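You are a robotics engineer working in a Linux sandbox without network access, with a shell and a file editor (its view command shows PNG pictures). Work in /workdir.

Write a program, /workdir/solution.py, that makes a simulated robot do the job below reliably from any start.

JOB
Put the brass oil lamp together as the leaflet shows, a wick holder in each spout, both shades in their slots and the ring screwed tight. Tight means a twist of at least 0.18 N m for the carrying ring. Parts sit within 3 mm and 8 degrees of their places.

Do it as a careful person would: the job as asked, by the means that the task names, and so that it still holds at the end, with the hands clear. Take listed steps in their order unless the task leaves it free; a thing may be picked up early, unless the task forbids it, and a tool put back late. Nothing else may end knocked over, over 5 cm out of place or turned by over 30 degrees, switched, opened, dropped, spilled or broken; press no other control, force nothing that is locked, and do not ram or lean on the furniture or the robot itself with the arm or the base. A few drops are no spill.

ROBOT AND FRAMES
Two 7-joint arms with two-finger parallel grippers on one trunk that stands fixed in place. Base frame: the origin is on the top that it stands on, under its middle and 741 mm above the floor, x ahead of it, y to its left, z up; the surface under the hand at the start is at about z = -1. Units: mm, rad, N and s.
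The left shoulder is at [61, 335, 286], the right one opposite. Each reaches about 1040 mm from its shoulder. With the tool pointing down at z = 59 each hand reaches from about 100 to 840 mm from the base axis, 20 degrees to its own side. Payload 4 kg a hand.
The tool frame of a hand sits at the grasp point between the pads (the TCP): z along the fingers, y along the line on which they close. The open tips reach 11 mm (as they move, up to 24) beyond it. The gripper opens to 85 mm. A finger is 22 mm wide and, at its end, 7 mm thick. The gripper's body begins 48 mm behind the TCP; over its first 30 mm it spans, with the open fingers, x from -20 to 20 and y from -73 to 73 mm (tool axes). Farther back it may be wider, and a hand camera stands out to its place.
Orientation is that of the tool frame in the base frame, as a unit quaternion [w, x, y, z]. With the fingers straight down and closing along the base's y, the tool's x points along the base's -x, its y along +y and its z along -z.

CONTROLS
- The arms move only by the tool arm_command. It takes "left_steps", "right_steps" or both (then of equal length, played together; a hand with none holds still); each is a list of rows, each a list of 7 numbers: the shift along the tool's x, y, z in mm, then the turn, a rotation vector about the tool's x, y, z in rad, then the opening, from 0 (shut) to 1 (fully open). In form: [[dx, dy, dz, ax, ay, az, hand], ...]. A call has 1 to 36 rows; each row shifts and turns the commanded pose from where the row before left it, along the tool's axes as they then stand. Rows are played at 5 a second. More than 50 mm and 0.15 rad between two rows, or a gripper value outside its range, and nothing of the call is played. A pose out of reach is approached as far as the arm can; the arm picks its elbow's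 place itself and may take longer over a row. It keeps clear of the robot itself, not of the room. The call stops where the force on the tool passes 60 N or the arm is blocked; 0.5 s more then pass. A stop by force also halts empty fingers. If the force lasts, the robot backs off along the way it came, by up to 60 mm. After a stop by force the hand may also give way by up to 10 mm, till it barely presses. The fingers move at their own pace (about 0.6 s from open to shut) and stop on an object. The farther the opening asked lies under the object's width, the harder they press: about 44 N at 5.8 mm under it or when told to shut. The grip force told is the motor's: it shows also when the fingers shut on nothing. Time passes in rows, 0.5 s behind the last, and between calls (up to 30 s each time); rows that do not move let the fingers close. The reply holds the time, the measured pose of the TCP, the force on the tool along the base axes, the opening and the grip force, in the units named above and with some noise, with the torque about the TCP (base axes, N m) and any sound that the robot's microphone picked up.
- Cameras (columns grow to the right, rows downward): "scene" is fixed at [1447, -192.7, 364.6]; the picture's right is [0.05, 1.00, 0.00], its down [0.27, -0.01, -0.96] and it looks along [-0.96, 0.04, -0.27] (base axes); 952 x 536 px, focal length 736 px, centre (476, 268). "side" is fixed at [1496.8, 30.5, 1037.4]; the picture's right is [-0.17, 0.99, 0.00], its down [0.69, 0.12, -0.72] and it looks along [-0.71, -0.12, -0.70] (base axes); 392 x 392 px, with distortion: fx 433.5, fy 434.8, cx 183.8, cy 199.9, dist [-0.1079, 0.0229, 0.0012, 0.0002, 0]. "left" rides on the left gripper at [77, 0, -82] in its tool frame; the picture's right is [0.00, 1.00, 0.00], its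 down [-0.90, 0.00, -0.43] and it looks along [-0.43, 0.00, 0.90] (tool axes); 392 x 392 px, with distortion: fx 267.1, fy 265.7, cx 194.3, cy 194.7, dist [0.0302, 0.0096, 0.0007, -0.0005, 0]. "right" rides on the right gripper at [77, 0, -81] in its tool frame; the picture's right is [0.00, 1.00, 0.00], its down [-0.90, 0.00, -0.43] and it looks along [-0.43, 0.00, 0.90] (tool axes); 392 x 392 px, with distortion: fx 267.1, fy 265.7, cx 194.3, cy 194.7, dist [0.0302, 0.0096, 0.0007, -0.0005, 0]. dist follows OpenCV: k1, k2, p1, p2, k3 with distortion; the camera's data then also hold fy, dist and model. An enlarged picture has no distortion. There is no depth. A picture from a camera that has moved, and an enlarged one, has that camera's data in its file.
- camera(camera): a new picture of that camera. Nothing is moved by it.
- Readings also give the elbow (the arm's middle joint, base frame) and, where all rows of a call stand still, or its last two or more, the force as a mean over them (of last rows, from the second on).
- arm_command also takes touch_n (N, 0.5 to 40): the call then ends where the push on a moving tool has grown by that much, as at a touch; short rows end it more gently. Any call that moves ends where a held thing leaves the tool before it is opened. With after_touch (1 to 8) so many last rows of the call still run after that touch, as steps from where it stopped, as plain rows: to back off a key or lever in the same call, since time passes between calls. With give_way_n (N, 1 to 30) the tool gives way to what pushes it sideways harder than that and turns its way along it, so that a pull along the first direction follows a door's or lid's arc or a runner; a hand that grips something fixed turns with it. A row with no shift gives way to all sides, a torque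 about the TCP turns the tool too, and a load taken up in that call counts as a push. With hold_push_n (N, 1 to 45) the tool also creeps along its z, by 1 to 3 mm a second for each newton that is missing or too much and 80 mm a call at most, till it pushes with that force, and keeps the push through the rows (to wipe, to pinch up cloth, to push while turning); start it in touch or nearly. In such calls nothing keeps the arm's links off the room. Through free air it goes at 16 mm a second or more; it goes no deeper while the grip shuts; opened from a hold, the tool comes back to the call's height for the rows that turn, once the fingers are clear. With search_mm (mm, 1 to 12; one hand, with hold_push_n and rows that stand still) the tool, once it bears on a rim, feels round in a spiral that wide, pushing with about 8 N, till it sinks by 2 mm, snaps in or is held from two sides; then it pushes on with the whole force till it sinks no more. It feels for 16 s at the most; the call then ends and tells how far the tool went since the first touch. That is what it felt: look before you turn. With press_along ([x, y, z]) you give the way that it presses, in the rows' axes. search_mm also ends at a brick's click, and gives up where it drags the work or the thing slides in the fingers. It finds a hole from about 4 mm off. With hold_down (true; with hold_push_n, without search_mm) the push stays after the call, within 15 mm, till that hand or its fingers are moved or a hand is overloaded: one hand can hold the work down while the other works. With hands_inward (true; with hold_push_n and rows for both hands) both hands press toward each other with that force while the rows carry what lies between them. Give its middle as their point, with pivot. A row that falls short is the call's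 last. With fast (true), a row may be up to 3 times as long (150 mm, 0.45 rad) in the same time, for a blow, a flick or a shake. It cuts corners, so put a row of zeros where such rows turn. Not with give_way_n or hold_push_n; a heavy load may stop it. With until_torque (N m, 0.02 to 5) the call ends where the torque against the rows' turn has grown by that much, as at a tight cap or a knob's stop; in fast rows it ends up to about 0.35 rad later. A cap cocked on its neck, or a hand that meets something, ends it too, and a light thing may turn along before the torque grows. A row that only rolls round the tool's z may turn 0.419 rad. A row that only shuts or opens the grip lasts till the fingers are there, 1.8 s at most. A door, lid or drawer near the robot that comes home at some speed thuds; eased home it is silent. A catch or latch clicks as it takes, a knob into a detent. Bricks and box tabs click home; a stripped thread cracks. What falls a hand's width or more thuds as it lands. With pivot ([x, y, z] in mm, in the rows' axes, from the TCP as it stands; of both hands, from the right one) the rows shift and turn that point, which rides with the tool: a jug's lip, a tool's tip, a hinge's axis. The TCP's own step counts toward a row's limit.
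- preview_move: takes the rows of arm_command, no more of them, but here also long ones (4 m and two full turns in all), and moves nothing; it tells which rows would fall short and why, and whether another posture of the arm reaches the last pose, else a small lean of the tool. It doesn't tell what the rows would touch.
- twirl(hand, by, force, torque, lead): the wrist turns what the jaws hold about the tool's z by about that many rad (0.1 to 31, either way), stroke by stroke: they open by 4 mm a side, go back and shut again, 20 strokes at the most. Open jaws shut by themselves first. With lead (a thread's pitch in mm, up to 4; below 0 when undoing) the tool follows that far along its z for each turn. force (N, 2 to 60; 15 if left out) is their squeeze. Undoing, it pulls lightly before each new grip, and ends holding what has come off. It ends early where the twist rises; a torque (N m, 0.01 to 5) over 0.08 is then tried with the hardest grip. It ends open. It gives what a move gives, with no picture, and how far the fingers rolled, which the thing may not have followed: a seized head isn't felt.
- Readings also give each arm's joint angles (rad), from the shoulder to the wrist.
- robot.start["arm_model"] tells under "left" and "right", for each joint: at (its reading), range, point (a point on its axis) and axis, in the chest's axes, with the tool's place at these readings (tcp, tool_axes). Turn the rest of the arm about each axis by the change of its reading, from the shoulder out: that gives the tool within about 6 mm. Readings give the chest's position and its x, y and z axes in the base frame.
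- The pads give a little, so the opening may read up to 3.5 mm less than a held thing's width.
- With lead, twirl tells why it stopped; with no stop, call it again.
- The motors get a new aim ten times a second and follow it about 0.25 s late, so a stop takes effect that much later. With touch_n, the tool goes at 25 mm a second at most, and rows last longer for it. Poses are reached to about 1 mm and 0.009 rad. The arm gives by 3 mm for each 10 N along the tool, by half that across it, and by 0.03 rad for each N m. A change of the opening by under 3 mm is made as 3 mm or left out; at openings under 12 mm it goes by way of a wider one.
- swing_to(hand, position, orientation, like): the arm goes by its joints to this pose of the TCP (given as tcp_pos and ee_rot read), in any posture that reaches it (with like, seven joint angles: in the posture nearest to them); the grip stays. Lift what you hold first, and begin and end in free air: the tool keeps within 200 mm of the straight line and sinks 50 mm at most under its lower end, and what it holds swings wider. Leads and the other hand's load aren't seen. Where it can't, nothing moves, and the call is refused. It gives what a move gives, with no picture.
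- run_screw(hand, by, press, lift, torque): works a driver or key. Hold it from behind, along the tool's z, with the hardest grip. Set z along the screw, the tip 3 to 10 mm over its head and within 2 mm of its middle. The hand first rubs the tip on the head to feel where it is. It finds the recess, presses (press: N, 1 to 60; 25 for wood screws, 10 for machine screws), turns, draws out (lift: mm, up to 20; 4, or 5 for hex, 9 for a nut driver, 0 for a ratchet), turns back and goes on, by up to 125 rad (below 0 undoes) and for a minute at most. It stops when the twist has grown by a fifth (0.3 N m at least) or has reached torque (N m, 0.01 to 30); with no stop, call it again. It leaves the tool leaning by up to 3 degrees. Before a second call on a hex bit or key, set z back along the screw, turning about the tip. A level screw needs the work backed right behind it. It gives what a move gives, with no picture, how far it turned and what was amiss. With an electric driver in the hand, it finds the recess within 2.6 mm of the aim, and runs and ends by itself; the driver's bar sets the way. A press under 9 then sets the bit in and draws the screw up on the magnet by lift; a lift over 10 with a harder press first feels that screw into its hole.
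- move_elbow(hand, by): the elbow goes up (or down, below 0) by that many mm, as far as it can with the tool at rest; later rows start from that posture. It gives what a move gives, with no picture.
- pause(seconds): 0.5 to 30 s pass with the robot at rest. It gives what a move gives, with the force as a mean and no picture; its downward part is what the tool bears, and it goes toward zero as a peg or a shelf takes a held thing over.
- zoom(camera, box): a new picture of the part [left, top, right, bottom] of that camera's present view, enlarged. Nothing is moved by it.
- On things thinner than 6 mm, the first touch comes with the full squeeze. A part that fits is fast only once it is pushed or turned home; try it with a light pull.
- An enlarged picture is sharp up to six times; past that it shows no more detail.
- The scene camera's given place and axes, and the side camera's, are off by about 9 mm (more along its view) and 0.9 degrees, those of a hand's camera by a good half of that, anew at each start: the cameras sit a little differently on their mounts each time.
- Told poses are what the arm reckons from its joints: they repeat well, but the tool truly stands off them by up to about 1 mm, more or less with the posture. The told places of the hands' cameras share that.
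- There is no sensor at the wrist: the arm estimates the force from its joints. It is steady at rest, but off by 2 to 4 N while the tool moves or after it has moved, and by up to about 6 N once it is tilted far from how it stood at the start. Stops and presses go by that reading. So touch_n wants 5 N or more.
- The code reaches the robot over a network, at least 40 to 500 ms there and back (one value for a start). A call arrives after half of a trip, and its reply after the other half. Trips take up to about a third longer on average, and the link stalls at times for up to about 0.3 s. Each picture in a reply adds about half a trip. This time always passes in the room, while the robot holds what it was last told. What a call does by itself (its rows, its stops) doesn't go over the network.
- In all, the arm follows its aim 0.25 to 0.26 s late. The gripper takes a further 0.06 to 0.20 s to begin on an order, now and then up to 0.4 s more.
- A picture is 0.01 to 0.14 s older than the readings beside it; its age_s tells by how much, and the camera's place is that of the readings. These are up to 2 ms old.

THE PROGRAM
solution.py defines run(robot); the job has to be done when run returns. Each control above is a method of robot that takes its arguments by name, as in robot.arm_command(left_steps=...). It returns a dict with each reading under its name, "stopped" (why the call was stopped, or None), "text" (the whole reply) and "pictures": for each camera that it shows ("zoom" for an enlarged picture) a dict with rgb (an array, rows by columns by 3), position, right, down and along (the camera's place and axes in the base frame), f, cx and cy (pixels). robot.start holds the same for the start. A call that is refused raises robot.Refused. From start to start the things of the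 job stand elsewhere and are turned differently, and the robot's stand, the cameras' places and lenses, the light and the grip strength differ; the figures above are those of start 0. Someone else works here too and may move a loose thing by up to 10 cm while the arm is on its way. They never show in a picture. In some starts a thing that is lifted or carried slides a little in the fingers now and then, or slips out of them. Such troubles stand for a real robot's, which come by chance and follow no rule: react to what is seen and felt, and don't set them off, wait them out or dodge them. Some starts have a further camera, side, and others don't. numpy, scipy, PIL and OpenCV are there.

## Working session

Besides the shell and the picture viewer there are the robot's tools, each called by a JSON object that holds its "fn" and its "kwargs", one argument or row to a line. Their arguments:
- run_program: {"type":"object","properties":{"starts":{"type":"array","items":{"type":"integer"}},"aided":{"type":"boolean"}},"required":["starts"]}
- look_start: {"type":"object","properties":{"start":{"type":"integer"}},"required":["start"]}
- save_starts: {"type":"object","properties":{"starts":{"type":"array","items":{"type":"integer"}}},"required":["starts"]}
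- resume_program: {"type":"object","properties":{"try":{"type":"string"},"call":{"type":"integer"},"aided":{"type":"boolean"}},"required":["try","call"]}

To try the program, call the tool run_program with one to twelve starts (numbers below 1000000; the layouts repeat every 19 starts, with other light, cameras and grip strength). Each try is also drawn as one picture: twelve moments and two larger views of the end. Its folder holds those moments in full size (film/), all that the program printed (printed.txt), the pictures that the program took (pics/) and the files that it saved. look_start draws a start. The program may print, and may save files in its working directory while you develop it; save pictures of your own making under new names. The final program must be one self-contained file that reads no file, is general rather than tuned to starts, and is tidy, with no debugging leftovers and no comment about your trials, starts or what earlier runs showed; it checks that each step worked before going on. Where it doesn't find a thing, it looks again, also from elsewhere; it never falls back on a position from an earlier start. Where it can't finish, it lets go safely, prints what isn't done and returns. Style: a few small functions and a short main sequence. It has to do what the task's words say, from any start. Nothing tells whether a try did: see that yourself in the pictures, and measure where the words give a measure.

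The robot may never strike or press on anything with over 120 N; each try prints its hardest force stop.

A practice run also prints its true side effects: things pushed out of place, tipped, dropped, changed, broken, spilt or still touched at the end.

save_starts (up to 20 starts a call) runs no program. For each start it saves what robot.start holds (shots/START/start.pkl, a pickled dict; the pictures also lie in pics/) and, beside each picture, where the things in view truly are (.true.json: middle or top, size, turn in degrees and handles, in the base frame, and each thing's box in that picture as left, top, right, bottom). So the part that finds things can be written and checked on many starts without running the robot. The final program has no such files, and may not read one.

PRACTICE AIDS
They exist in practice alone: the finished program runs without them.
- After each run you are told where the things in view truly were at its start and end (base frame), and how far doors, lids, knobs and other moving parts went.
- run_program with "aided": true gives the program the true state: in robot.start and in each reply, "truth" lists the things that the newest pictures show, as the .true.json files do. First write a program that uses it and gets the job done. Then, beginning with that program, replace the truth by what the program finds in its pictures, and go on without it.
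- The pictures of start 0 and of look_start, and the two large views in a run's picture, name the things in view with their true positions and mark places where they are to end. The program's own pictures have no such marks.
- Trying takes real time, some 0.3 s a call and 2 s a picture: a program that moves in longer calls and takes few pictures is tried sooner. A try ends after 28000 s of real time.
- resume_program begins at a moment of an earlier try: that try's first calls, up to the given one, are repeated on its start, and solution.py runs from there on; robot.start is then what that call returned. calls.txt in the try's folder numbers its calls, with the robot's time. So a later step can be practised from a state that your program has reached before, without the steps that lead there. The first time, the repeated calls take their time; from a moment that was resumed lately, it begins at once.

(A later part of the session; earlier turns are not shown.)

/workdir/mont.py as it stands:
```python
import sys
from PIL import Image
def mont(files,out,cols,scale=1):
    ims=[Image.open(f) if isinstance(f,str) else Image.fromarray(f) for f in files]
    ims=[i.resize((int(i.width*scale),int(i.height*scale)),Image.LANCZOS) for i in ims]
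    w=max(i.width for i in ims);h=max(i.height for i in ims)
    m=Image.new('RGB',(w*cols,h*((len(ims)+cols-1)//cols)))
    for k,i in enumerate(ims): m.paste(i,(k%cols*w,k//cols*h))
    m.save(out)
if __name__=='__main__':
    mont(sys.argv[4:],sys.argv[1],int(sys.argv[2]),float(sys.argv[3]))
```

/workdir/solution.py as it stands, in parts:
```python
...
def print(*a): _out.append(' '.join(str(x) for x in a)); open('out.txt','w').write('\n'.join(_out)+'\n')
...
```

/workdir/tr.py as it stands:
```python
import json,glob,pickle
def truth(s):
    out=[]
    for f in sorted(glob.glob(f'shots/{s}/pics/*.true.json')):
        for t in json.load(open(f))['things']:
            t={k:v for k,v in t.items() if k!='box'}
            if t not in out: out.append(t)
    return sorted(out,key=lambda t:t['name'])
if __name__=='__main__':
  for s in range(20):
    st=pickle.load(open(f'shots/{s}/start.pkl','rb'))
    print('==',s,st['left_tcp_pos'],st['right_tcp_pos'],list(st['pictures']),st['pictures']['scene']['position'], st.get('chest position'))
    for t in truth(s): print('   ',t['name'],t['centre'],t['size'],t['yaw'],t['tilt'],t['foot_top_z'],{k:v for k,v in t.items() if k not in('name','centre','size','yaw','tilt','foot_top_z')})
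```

View /tmp/a.png

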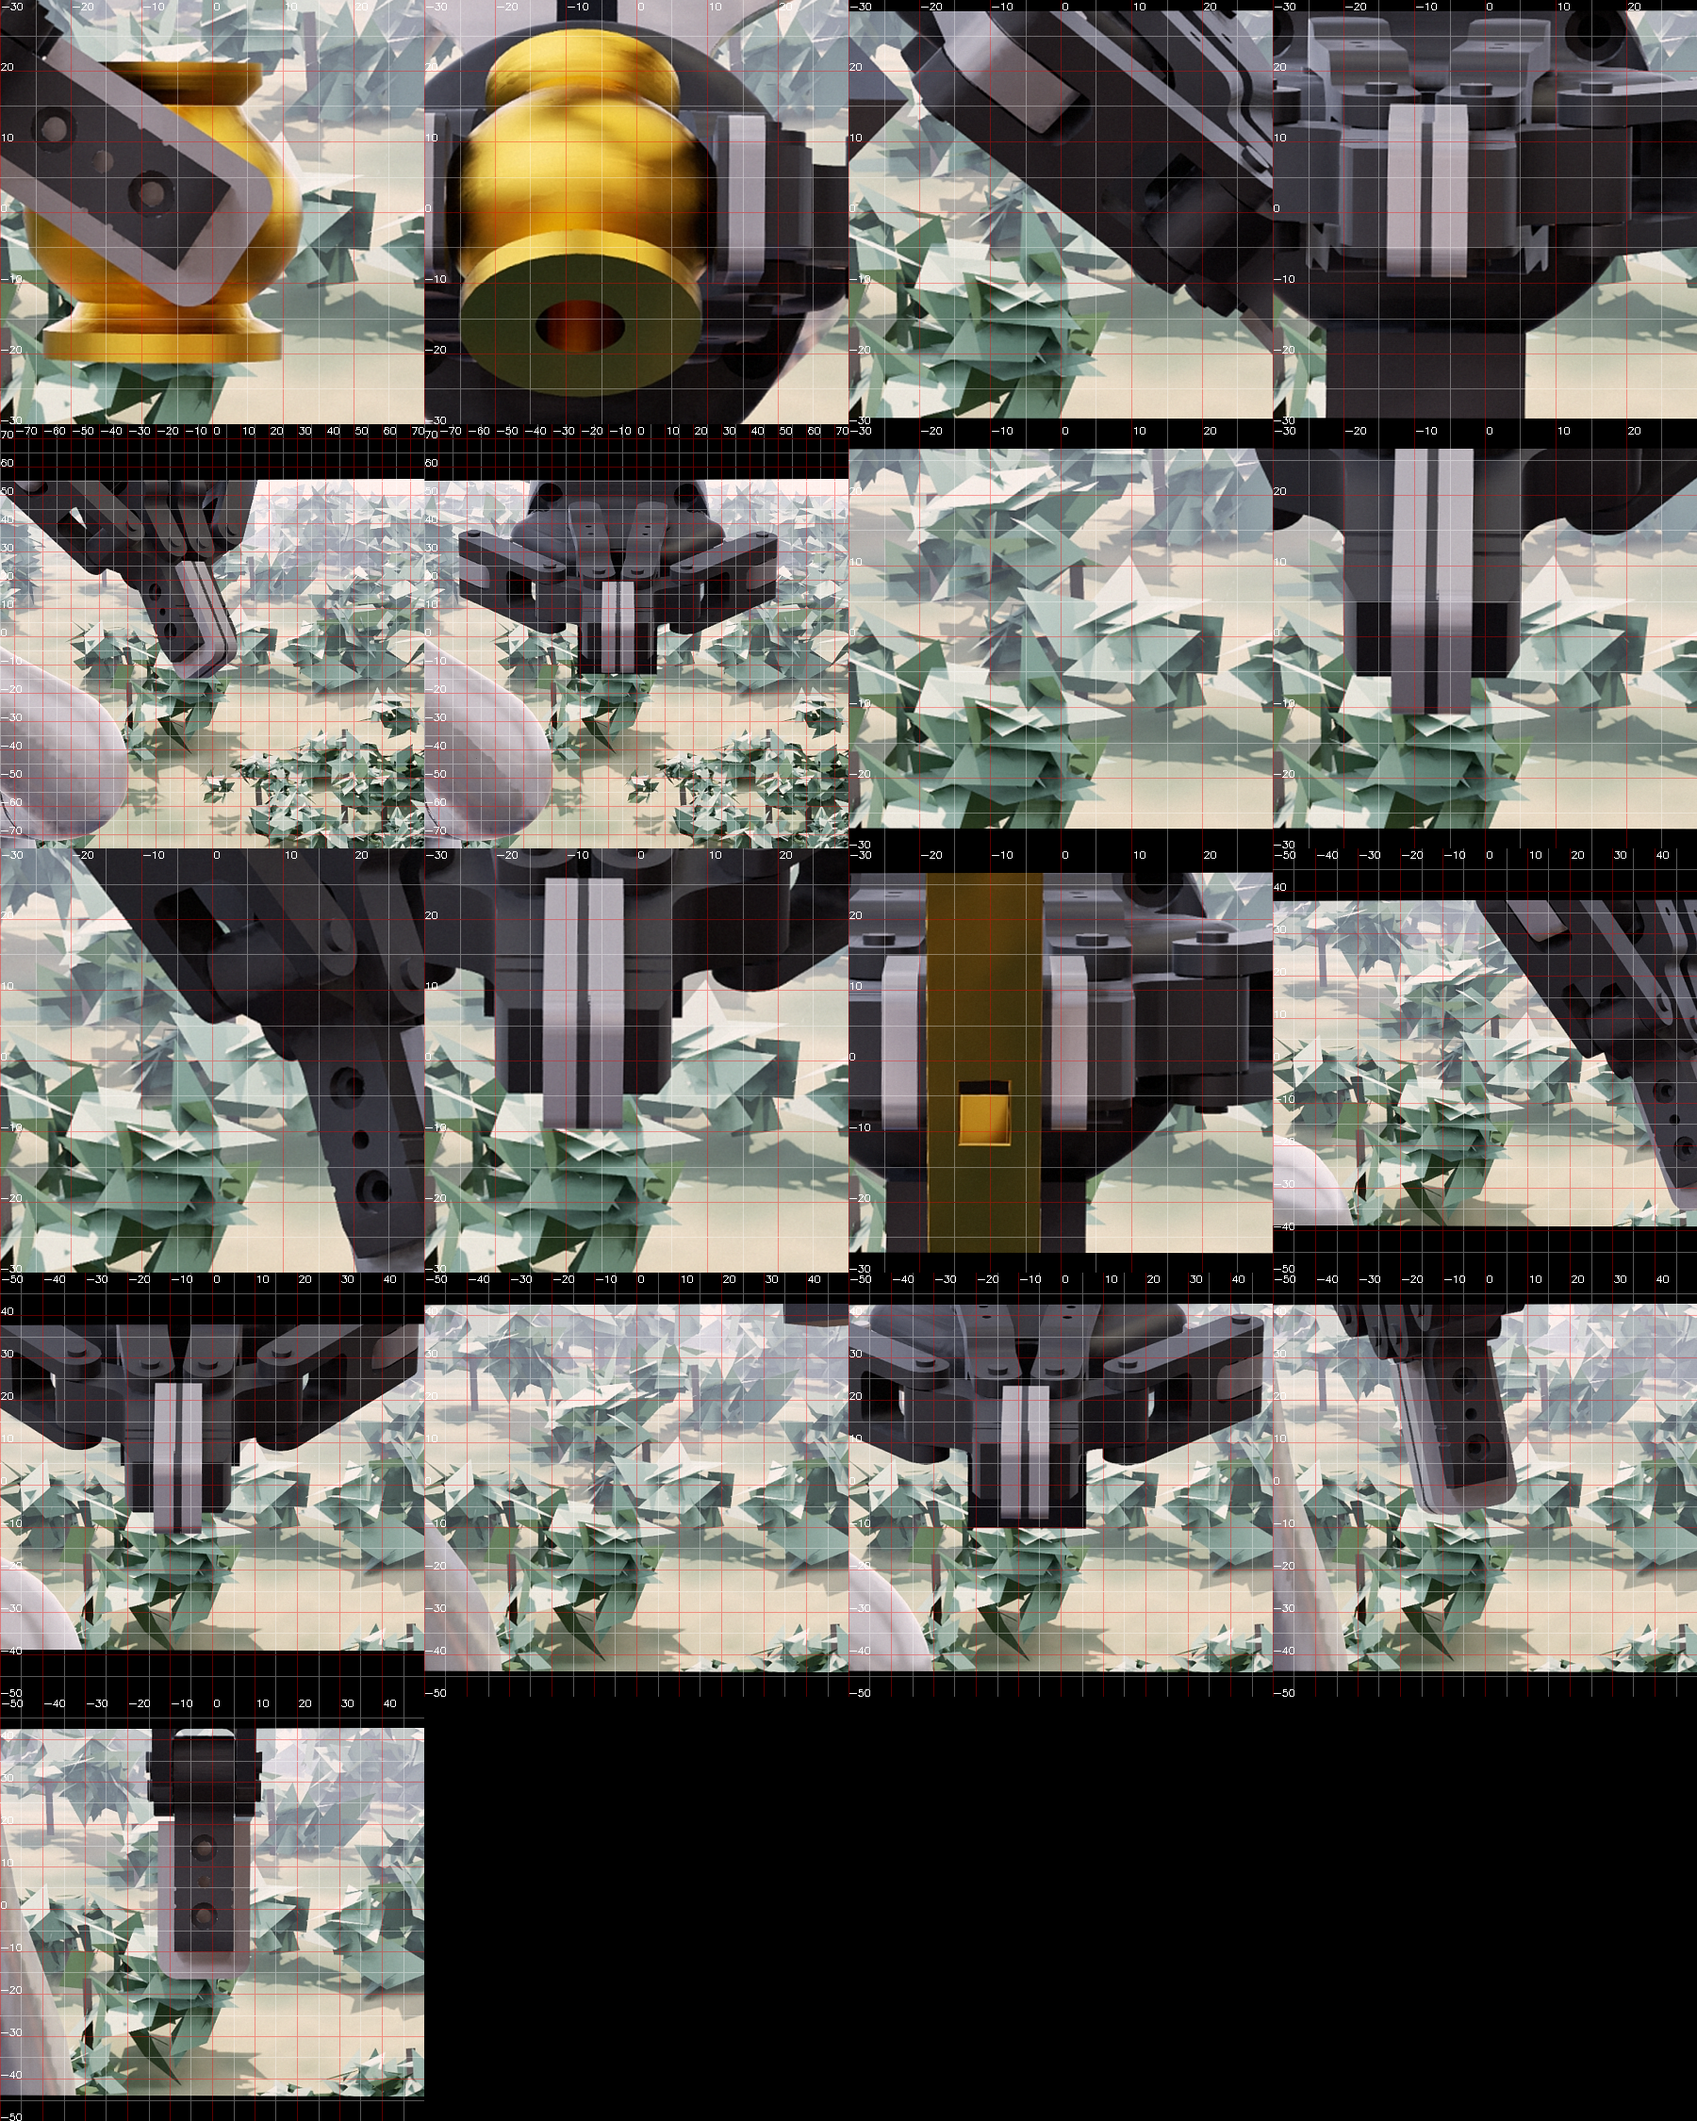

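```bash
cd /workdir
mkdir -p src; cat > src/1_shapes.py <<'E'
"""Assembles the brass oil lamp in the leaflet's order.

Lengths are in mm, angles in degrees, poses are 4 x 4 matrices in the base frame.
"""
import itertools
from dataclasses import dataclass

import cv2
import numpy as np
from scipy import ndimage
from scipy.spatial import ConvexHull, cKDTree
from scipy.spatial.transform import Rotation

UP = np.array([0.0, 0.0, 1.0])
RANDOM = np.random.default_rng(0)
inv = np.linalg.inv
norm = np.linalg.norm


class Setback(Exception):
    """A step did not work and has to be tried anew."""


# ---------------------------------------------------------------- poses

def pose(place=(0, 0, 0), turn=np.eye(3)):
    """One pose, or a stack of them."""
    place = np.asarray(place, float)
    T = np.zeros(np.broadcast_shapes(place.shape[:-1], turn.shape[:-2]) + (4, 4))
    T[..., :3, :3], T[..., :3, 3], T[..., 3, 3] = turn, place, 1
    return T


def turned(axes, angles):
    return pose(turn=Rotation.from_euler(axes, angles, degrees=True).as_matrix())


def shifted(T, by):
    return pose(by) @ T


def apply(T, points):
    return np.asarray(points, float) @ T[:3, :3].T + T[:3, 3]


def wrapped(angle):
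    return (angle + 180) % 360 - 180


def angle_between(A, B):
    return np.degrees(Rotation.from_matrix(A[:3, :3].T @ B[:3, :3]).magnitude())


def lean_of(T):
    return np.degrees(np.arccos(np.clip(T[2, 2], -1, 1)))


# ---------------------------------------------------------------- shapes

def circle(radius, z, corners=40):
    a = np.arange(corners) * 2 * np.pi / corners
    return np.stack([radius * np.cos(a), radius * np.sin(a), np.full(corners, z)], 1)


def lathe(*profile):
    """Points of a turned piece, from (radius, height) pairs."""
    return np.vstack([circle(radius, z) for radius, z in profile])


def oblong(length, width, z):
    return np.array([[-1, -1, 0], [1, -1, 0], [1, 1, 0], [-1, 1, 0]]) * [length / 2, width / 2, 0] + z * UP


def box(xs, ys, zs):
    return np.array(list(itertools.product(xs, ys, zs)), float)


def plate(thickness, *half_outline):
    return np.vstack([box((-x, x), (-thickness / 2, thickness / 2), [z]) for x, z in half_outline])


def hoop(radius, wire, height, links=20):
    """The pieces of a ring of round wire that stands in the xz plane."""
    cut = circle(wire, 0, 16) + [radius, 0, 0]
    cuts = [apply(turned("y", 360 * i / links), cut) + height * UP for i in range(links + 1)]
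    return [np.vstack(pair) for pair in zip(cuts, cuts[1:])]


class Shape:
    """A solid made of convex pieces; rims are sharp edges, anticlockwise as seen from outside."""

    def __init__(self, pieces, rims=()):
        self.pieces, self.rims = list(pieces), list(rims)
        self.faces = [np.unique(ConvexHull(p).equations.round(6), axis=0) for p in self.pieces]
        self.corners = np.vstack(self.pieces)
        self.middle = (self.corners.min(0) + self.corners.max(0)) / 2
        self.radius = norm(self.corners - self.middle, axis=1).max()
        self._skins = {}

    def skin(self, spacing):
        """Points spread over the surface."""
        if spacing not in self._skins:
            facets = np.vstack([p[ConvexHull(p).simplices] for p in self.pieces])
            areas = norm(np.cross(facets[:, 1] - facets[:, 0], facets[:, 2] - facets[:, 0]), axis=1)
            facets = np.repeat(facets, np.ceil(3 * areas / spacing ** 2).astype(int), 0)
            points = np.einsum("nk,nkd->nd", RANDOM.dirichlet([1, 1, 1], len(facets)), facets)
            points = np.vstack([self.corners, points])
            self._skins[spacing] = points[np.unique(points // spacing, axis=0, return_index=True)[1]]
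        return self._skins[spacing]

    def hides(self, T, points, eye):
        """Which of the points the shape, standing at T, hides from the eye."""
        points, eye = apply(inv(T), points), apply(inv(T), eye)
        rays = (eye - points) / norm(eye - points, axis=1, keepdims=True)
        hidden = np.zeros(len(points), bool)
        for piece, faces in zip(self.pieces, self.faces):
            centre = piece.mean(0)
            near = norm(np.cross(centre - points, rays), axis=1) < norm(piece - centre, axis=1).max() + 1
            slope = rays[near] @ faces[:, :3].T + 1e-12
            reach = -(points[near] @ faces[:, :3].T + faces[:, 3] + 0.03) / slope
            enter, leave = np.where(slope < 0, reach, 0).max(1), np.where(slope > 0, reach, np.inf).min(1)
            hidden[near] |= leave > enter
        return hidden


ROD_TOP, ROD_SHOULDER, BORE = 210, 191, 6.25
SPOUTS = box((-44.5, 44.5), (-44.5, 44.5), [0])
SLOTS = box((-72, 72), [0], [0])
SPOUT_TOP = 36

ROD = Shape([box((-5, 5), (-3, 3), (22, ROD_SHOULDER)), lathe((3, ROD_SHOULDER), (3, ROD_TOP - 1.8), (2, ROD_TOP))],
            [oblong(10, 6, ROD_SHOULDER), circle(2, ROD_TOP)])
FOOT = Shape([lathe((67, 0), (67, 3), (55, 9), (40, 14), (21, 22))] + ROD.pieces)
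VASE = Shape([lathe((17, 0), (17, 4), (12, 8)),
              lathe((12, 8), (15.5, 11), (18.3, 15), (19.4, 18), (19.7, 21), (19.4, 24), (18.2, 27), (15, 31), (10.5, 36)),
              lathe((13.5, 36.5), (14, 42))], [circle(14, 42), circle(BORE, 42)])
BALL = Shape([lathe(*[(9 + 7 * np.sin(np.pi * z / 20), z) for z in range(0, 21, 2)])], [circle(BORE, 20)])
FONT = Shape([lathe((17, 0), (24, 7), (27, 14), (27.5, 20), (26.5, 27), (23, 36))]
             + [lathe((4, 10), (9, 16), (9, SPOUT_TOP)) + s for s in SPOUTS]
             + [apply(turned("yz", [90, a]), lathe((5, 24), (5, 56))) + 15 * UP for a in range(45, 360, 90)],
             [circle(23, 36), oblong(10.8, 6.8, 36)] + [circle(r, SPOUT_TOP) + s for s in SPOUTS for r in (9,)])
WICK = Shape([lathe((3, 0), (3.7, 1), (3.7, 11)), lathe((7.5, 11), (7.5, 22), (5, 26)),
              lathe((3.2, 26), (3.2, 34), (2, 37))], [circle(5, 26)])
COVER = Shape([lathe((24.5, 0), (24.5, 8), (18, 11.5), (11, 14))], [circle(BORE, 14), circle(24.5, 8)])
BEAM = Shape([box((-90, 90), (-8, 8), (0, 12))],
             [oblong(180, 16, 12), oblong(11, 7, 12)] + [oblong(15.5, 4.3, 12) + s for s in SLOTS])
SPOOL = Shape([lathe((14, 0), (13.5, 4), (9, 7)), lathe((9, 7), (10, 20), (9, 33)), lathe((9, 33), (13.5, 36), (14, 40))],
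              [circle(14, 40), circle(BORE, 40)])
COLLAR = Shape([lathe((13, 0), (16, 3), (16, 9), (13, 12))], [circle(BORE, 12)])
RING = Shape([lathe((11, 0), (11, 14), (5, 19))] + hoop(16, 3.5, 35), [circle(11, 0)[::-1]])
SHADE = Shape([plate(3, (7, 0), (7, 11)), plate(3, (12, 11), (22, 24), (23, 48), (13, 64), (0, 69))])
E
cat > src/2_vision.py <<'E'


# ---------------------------------------------------------------- pictures

class Picture:
    """An undistorted picture from a camera at `eye`; screens are (shape, pose) pairs that may hide things."""

    def __init__(self, data, eye, screens=()):
        self.rgb = np.asarray(data["rgb"], np.float32)
        self.eye, self.screens = eye, list(screens)
        self.f, self.centre = data["f"], np.array([data["cx"], data["cy"]]) - 0.5
        self.size = np.array(self.rgb.shape[1::-1])
        self.tones = cv2.GaussianBlur(np.sqrt(self.rgb + 4), (0, 0), 0.9)

    def project(self, points):
        local = apply(inv(self.eye), points)
        return self.centre + self.f * local[..., :2] / np.maximum(local[..., 2:], 5)

    def holds(self, pixels, border=0):
        return ((pixels >= border) & (pixels <= self.size - 1 - border)).all(-1)

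    def scale_at(self, point):
        """Pixels to the mm."""
        return self.f / max(apply(inv(self.eye), point)[2], 5)

    def point_at(self, pixel, height):
        ray = self.eye[:3, :3] @ [*(pixel - self.centre) / self.f, 1]
        return self.eye[:3, 3] + ray * (height - self.eye[2, 3]) / min(ray[2], -0.01)

    def mask(self, solids):
        """The pixels that these (shape, pose) pairs cover."""
        mask = np.zeros(self.rgb.shape[:2], np.uint8)
        for shape, T in solids:
            fill(mask, [self.project(apply(T, piece)) for piece in shape.pieces])
        return mask > 0

    def edge_field(self, blur):
        """Strength and doubled direction of the edges, so that all clear edges count alike."""
        gy, gx = np.gradient(self.tones, axis=(0, 1))
        xx, xy, yy = (gx * gx).sum(2), (gx * gy).sum(2), (gy * gy).sum(2)
        around = cv2.GaussianBlur(xx + yy, (0, 0), 3)
        return cv2.GaussianBlur(np.dstack([xx - yy, 2 * xy]) / (around + 0.03)[..., None], (0, 0), blur)


def fill(canvas, clouds):
    for cloud in clouds:
        cv2.fillConvexPoly(canvas, cv2.convexHull(np.round(cloud * 16).astype(np.int32)), 1, shift=4)


def sample(image, pixels):
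    pixels = pixels.astype(np.float32)
    return cv2.remap(image, pixels[..., 0], pixels[..., 1], cv2.INTER_LINEAR, borderMode=cv2.BORDER_REPLICATE)


def trace(picture, loop, spacing):
    """Points along a closed line in space, with the line's normals in the picture."""
    loop = np.vstack([loop, loop[:1]])
    steps = np.diff(picture.project(loop), axis=0)
    lengths = norm(steps, axis=1) + 1e-9
    ends = np.cumsum(lengths)
    at = np.arange(spacing / 2, ends[-1], spacing)
    i = np.searchsorted(ends, at)
    points = loop[i + 1] - (loop[i + 1] - loop[i]) * ((ends[i] - at) / lengths[i])[:, None]
    return points, steps[i, ::-1] * [1, -1] / lengths[i, None]


def outline(picture, shape, T, spacing=5):
    """The points of the shape's edges that the picture can show, with their normals."""
    eye, loops = picture.eye[:3, 3], []
    for piece in shape.pieces:
        piece = apply(T, piece)
        loops.append(piece[cv2.convexHull(picture.project(piece).astype(np.float32), returnPoints=False)[:, 0]])
    for rim in shape.rims:
        rim = apply(T, rim)
        if np.cross(rim[1] - rim[0], rim[2] - rim[1]) @ (eye - rim[0]) > 0:
            loops.append(rim)
    points, normals = map(np.vstack, zip(*[trace(picture, loop, spacing) for loop in loops]))
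    seen = picture.holds(picture.project(points), 4)
    for solid, at in [(shape, T)] + picture.screens:
        seen[seen] = ~solid.hides(at, points[seen], eye)
    return points[seen], normals[seen]


def edge_offsets(picture, pixels, normals, reach):
    """How far along each normal the best edge lies, and how clear it is (0 to 1)."""
    along = np.arange(-reach - 1, reach + 1.1, 0.5)
    tones = sample(picture.tones, pixels[:, None] + along[:, None] * normals[:, None])
    slope, along = norm(tones[:, 2:] - tones[:, :-2], axis=2), along[2:-2]
    before, here, after = slope[:, :-2], slope[:, 1:-1], slope[:, 2:]
    peaks = here * ((here >= before) & (here > after))
    best = np.arange(len(pixels)), np.argmax(peaks * np.exp(-(along / reach) ** 2), 1)
    bend = np.minimum(before[best] - 2 * here[best] + after[best], -1e-6)
    offsets = along[best[1]] + np.clip(0.25 * (before[best] - after[best]) / bend, -0.5, 0.5)
    return offsets, np.clip((peaks[best] - 0.08) / 0.2, 0, 1)


class Fit:
    """Lays a shape's edges onto those in the pictures, starting from a guess.

    `spread` tells how far the guess may be off along and about `axes`.
    The result is `pose`, and `quality`: the share of the edges that were found there.
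    """

    def __init__(self, shape, guess, pictures, spread, axes=np.eye(3)):
        self.shape, self.guess, self.pictures = shape, guess, pictures
        self.frame, self.spread = pose(apply(guess, shape.middle), axes), np.array(spread, float)
        self.change, self.quality = np.zeros(6), 0.0
        for width in (1.0, 0.3, 0.1):
            self.search(width)
        for reach in (4, 3, 2.5, 2.5, 2.5):
            self.snap(reach)
        self.pose = self.motion(self.change) @ guess

    def motion(self, change):
        change = change * self.spread
        return self.frame @ pose(change[:3], Rotation.from_rotvec(change[3:], degrees=True).as_matrix()) @ inv(self.frame)

    def edges(self):
        """For each picture: the edge pixels, their normals and how they move with the pose."""
        now = self.motion(self.change)
        nudges = [self.motion(self.change + step) @ inv(now) for step in np.eye(6) * 0.01]
        for picture in self.pictures:
            points, normals = outline(picture, self.shape, now @ self.guess)
            if len(points) >= 10:
                pixels = picture.project(points)
                flow = np.stack([picture.project(apply(nudge, points)) - pixels for nudge in nudges], 2) / 0.01
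                yield picture, pixels, normals, flow

    def search(self, width):
        trials = RANDOM.normal(size=(1200, 6)) * width * np.linspace(0, 1, 1200)[:, None] ** 0.3
        scores = np.zeros(len(trials))
        for picture, pixels, normals, flow in self.edges():
            some = slice(None, None, 1 + len(pixels) // 250)
            (nx, ny), flow = normals[some].T, flow[some]
            field = picture.edge_field(np.clip(0.12 * width * np.sqrt((flow ** 2).sum((1, 2)).mean()), 0.8, 7))
            moved = pixels[some] + (trials @ flow.reshape(-1, 6).T).reshape(len(trials), -1, 2)
            scores += (sample(field, moved) * np.stack([nx * nx - ny * ny, 2 * nx * ny], 1)).sum((1, 2))
        self.change += trials[np.argmax(scores * (1 - 0.006 * ((self.change + trials) ** 2).sum(1)))]

    def snap(self, reach):
        system, pull, found = np.eye(6), -self.change, [[0.0]]
        for picture, pixels, normals, flow in self.edges():
            offsets, clear = edge_offsets(picture, pixels, normals, reach)
            rows = np.einsum("nk,nkd->nd", normals, flow)
            weights = 0.3 * clear / (1 + (3 * offsets / reach) ** 2)
            system, pull = system + rows.T * weights @ rows, pull + rows.T @ (weights * offsets)
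            found.append(clear * (abs(offsets) < 1.6))
        self.change += np.linalg.solve(system, pull)
        self.quality = np.concatenate(found).mean()
E
cat > off.py <<'E'
import glob,json,pickle,time
for f in sorted(glob.glob('/workdir/src/*.py')): exec(compile(open(f).read(),f,'exec'))
from mont import mont
from PIL import Image
np.set_printoptions(precision=2,suppress=True,linewidth=200)
def eye(c): return pose(c['position'],Rotation.from_matrix(np.array([c[k] for k in('right','down','along')]).T).as_matrix())
def load(f):
    c=json.load(open(f.replace('.png','.json'))); c['rgb']=np.array(Image.open(f).convert('RGB')); return c
def draw(p,solids,s=1,crop=None):
    im=cv2.resize(p.rgb.astype(np.uint8),None,fx=s,fy=s,interpolation=cv2.INTER_CUBIC)
    for sh,T in solids:
        for u in p.project(outline(p,sh,T)[0]): cv2.circle(im,tuple(np.round(((u+.5)*s-.5)*16).astype(int).tolist()),12,(255,0,0),-1,cv2.LINE_AA,4)
    if im.shape[1]>im.shape[0]:
        o=(im.shape[1]-im.shape[0])//2; im=im[:,o:o+im.shape[0]]
    return im
def show(T): return f"{T[:3,3]} {Rotation.from_matrix(T[:3,:3]).as_euler('ZYX',degrees=True)}"
E
python3 - <<'E'
from off import *
from tr import truth
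names={'lamp foot':FOOT,'vase turning':VASE,'ball turning':BALL,'oil font':FONT,'wick holder':WICK,'font cover':COVER,'shade arm':BEAM,'lamp shade':SHADE,'spool turning':SPOOL,'wooden collar':COLLAR,'carrying ring':RING}
ims=[]
T6={}
for t in truth(6): T6.setdefault(t['name'],[]).append(t)
for n,i,k in (('oil font',10,0),('vase turning',12,0),('spool turning',12,0),('wick holder',14,1),('lamp shade',13,0),('wooden collar',13,0),('carrying ring',13,0),('lamp foot',8,0)):
    c=load(f'runs/002_start6/pics/{i:03d}_zoom.png'); p=Picture(c,eye(c)); t=T6[n][k]; sh=names[n]
    T=turned('xz',[t['tilt'],t['yaw']+(0 if t['tilt']==0 else 0)]); T[:3,3]=np.array(t['centre'])-T[:3,:3]@sh.middle
    best=max((Fit(sh,shifted(T,p.eye[:3,:3]@[a,b,0]),[p],[5,5,.01,.01,.01,.01],p.eye[:3,:3]) for a in(-10,0,10) for b in (-10,0,10)),key=lambda f:f.quality)
    print(n,best.quality,p.eye[:3,:3].T@(best.pose[:3,3]-T[:3,3]))
    u=p.project(apply(best.pose,sh.middle)); r=int(sh.radius*p.scale_at(T[:3,3])*1.05); 
    c2=dict(c,rgb=cv2.getRectSubPix(c['rgb'],(2*r+1,2*r+1),(int(u[0]),int(u[1]))),cx=c['cx']-int(u[0])+r,cy=c['cy']-int(u[1])+r)
    ims.append(draw(Picture(c2,eye(c)),[(sh,best.pose)],450/(2*r+1)))
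mont(ims,'/tmp/a.png',4)
E
```

```text
oil font 0.39566447069017874 [-21.2    5.79   0.  ]
vase turning 0.8268882139275472 [-24.5    4.77  -0.  ]
spool turning 0.85 [-27.25   7.04  -0.  ]
wick holder 0.22273912395943296 [-17.03   1.3    0.  ]
lamp shade 0.46281375335247227 [ 5.02 -7.21  0.  ]
wooden collar 0.456928280989329 [-24.84  11.07   0.  ]
carrying ring 0.2809214779004759 [-14.32  15.58  -0.  ]
lamp foot 0.6989545641531204 [-25.97   4.66   0.  ]
```

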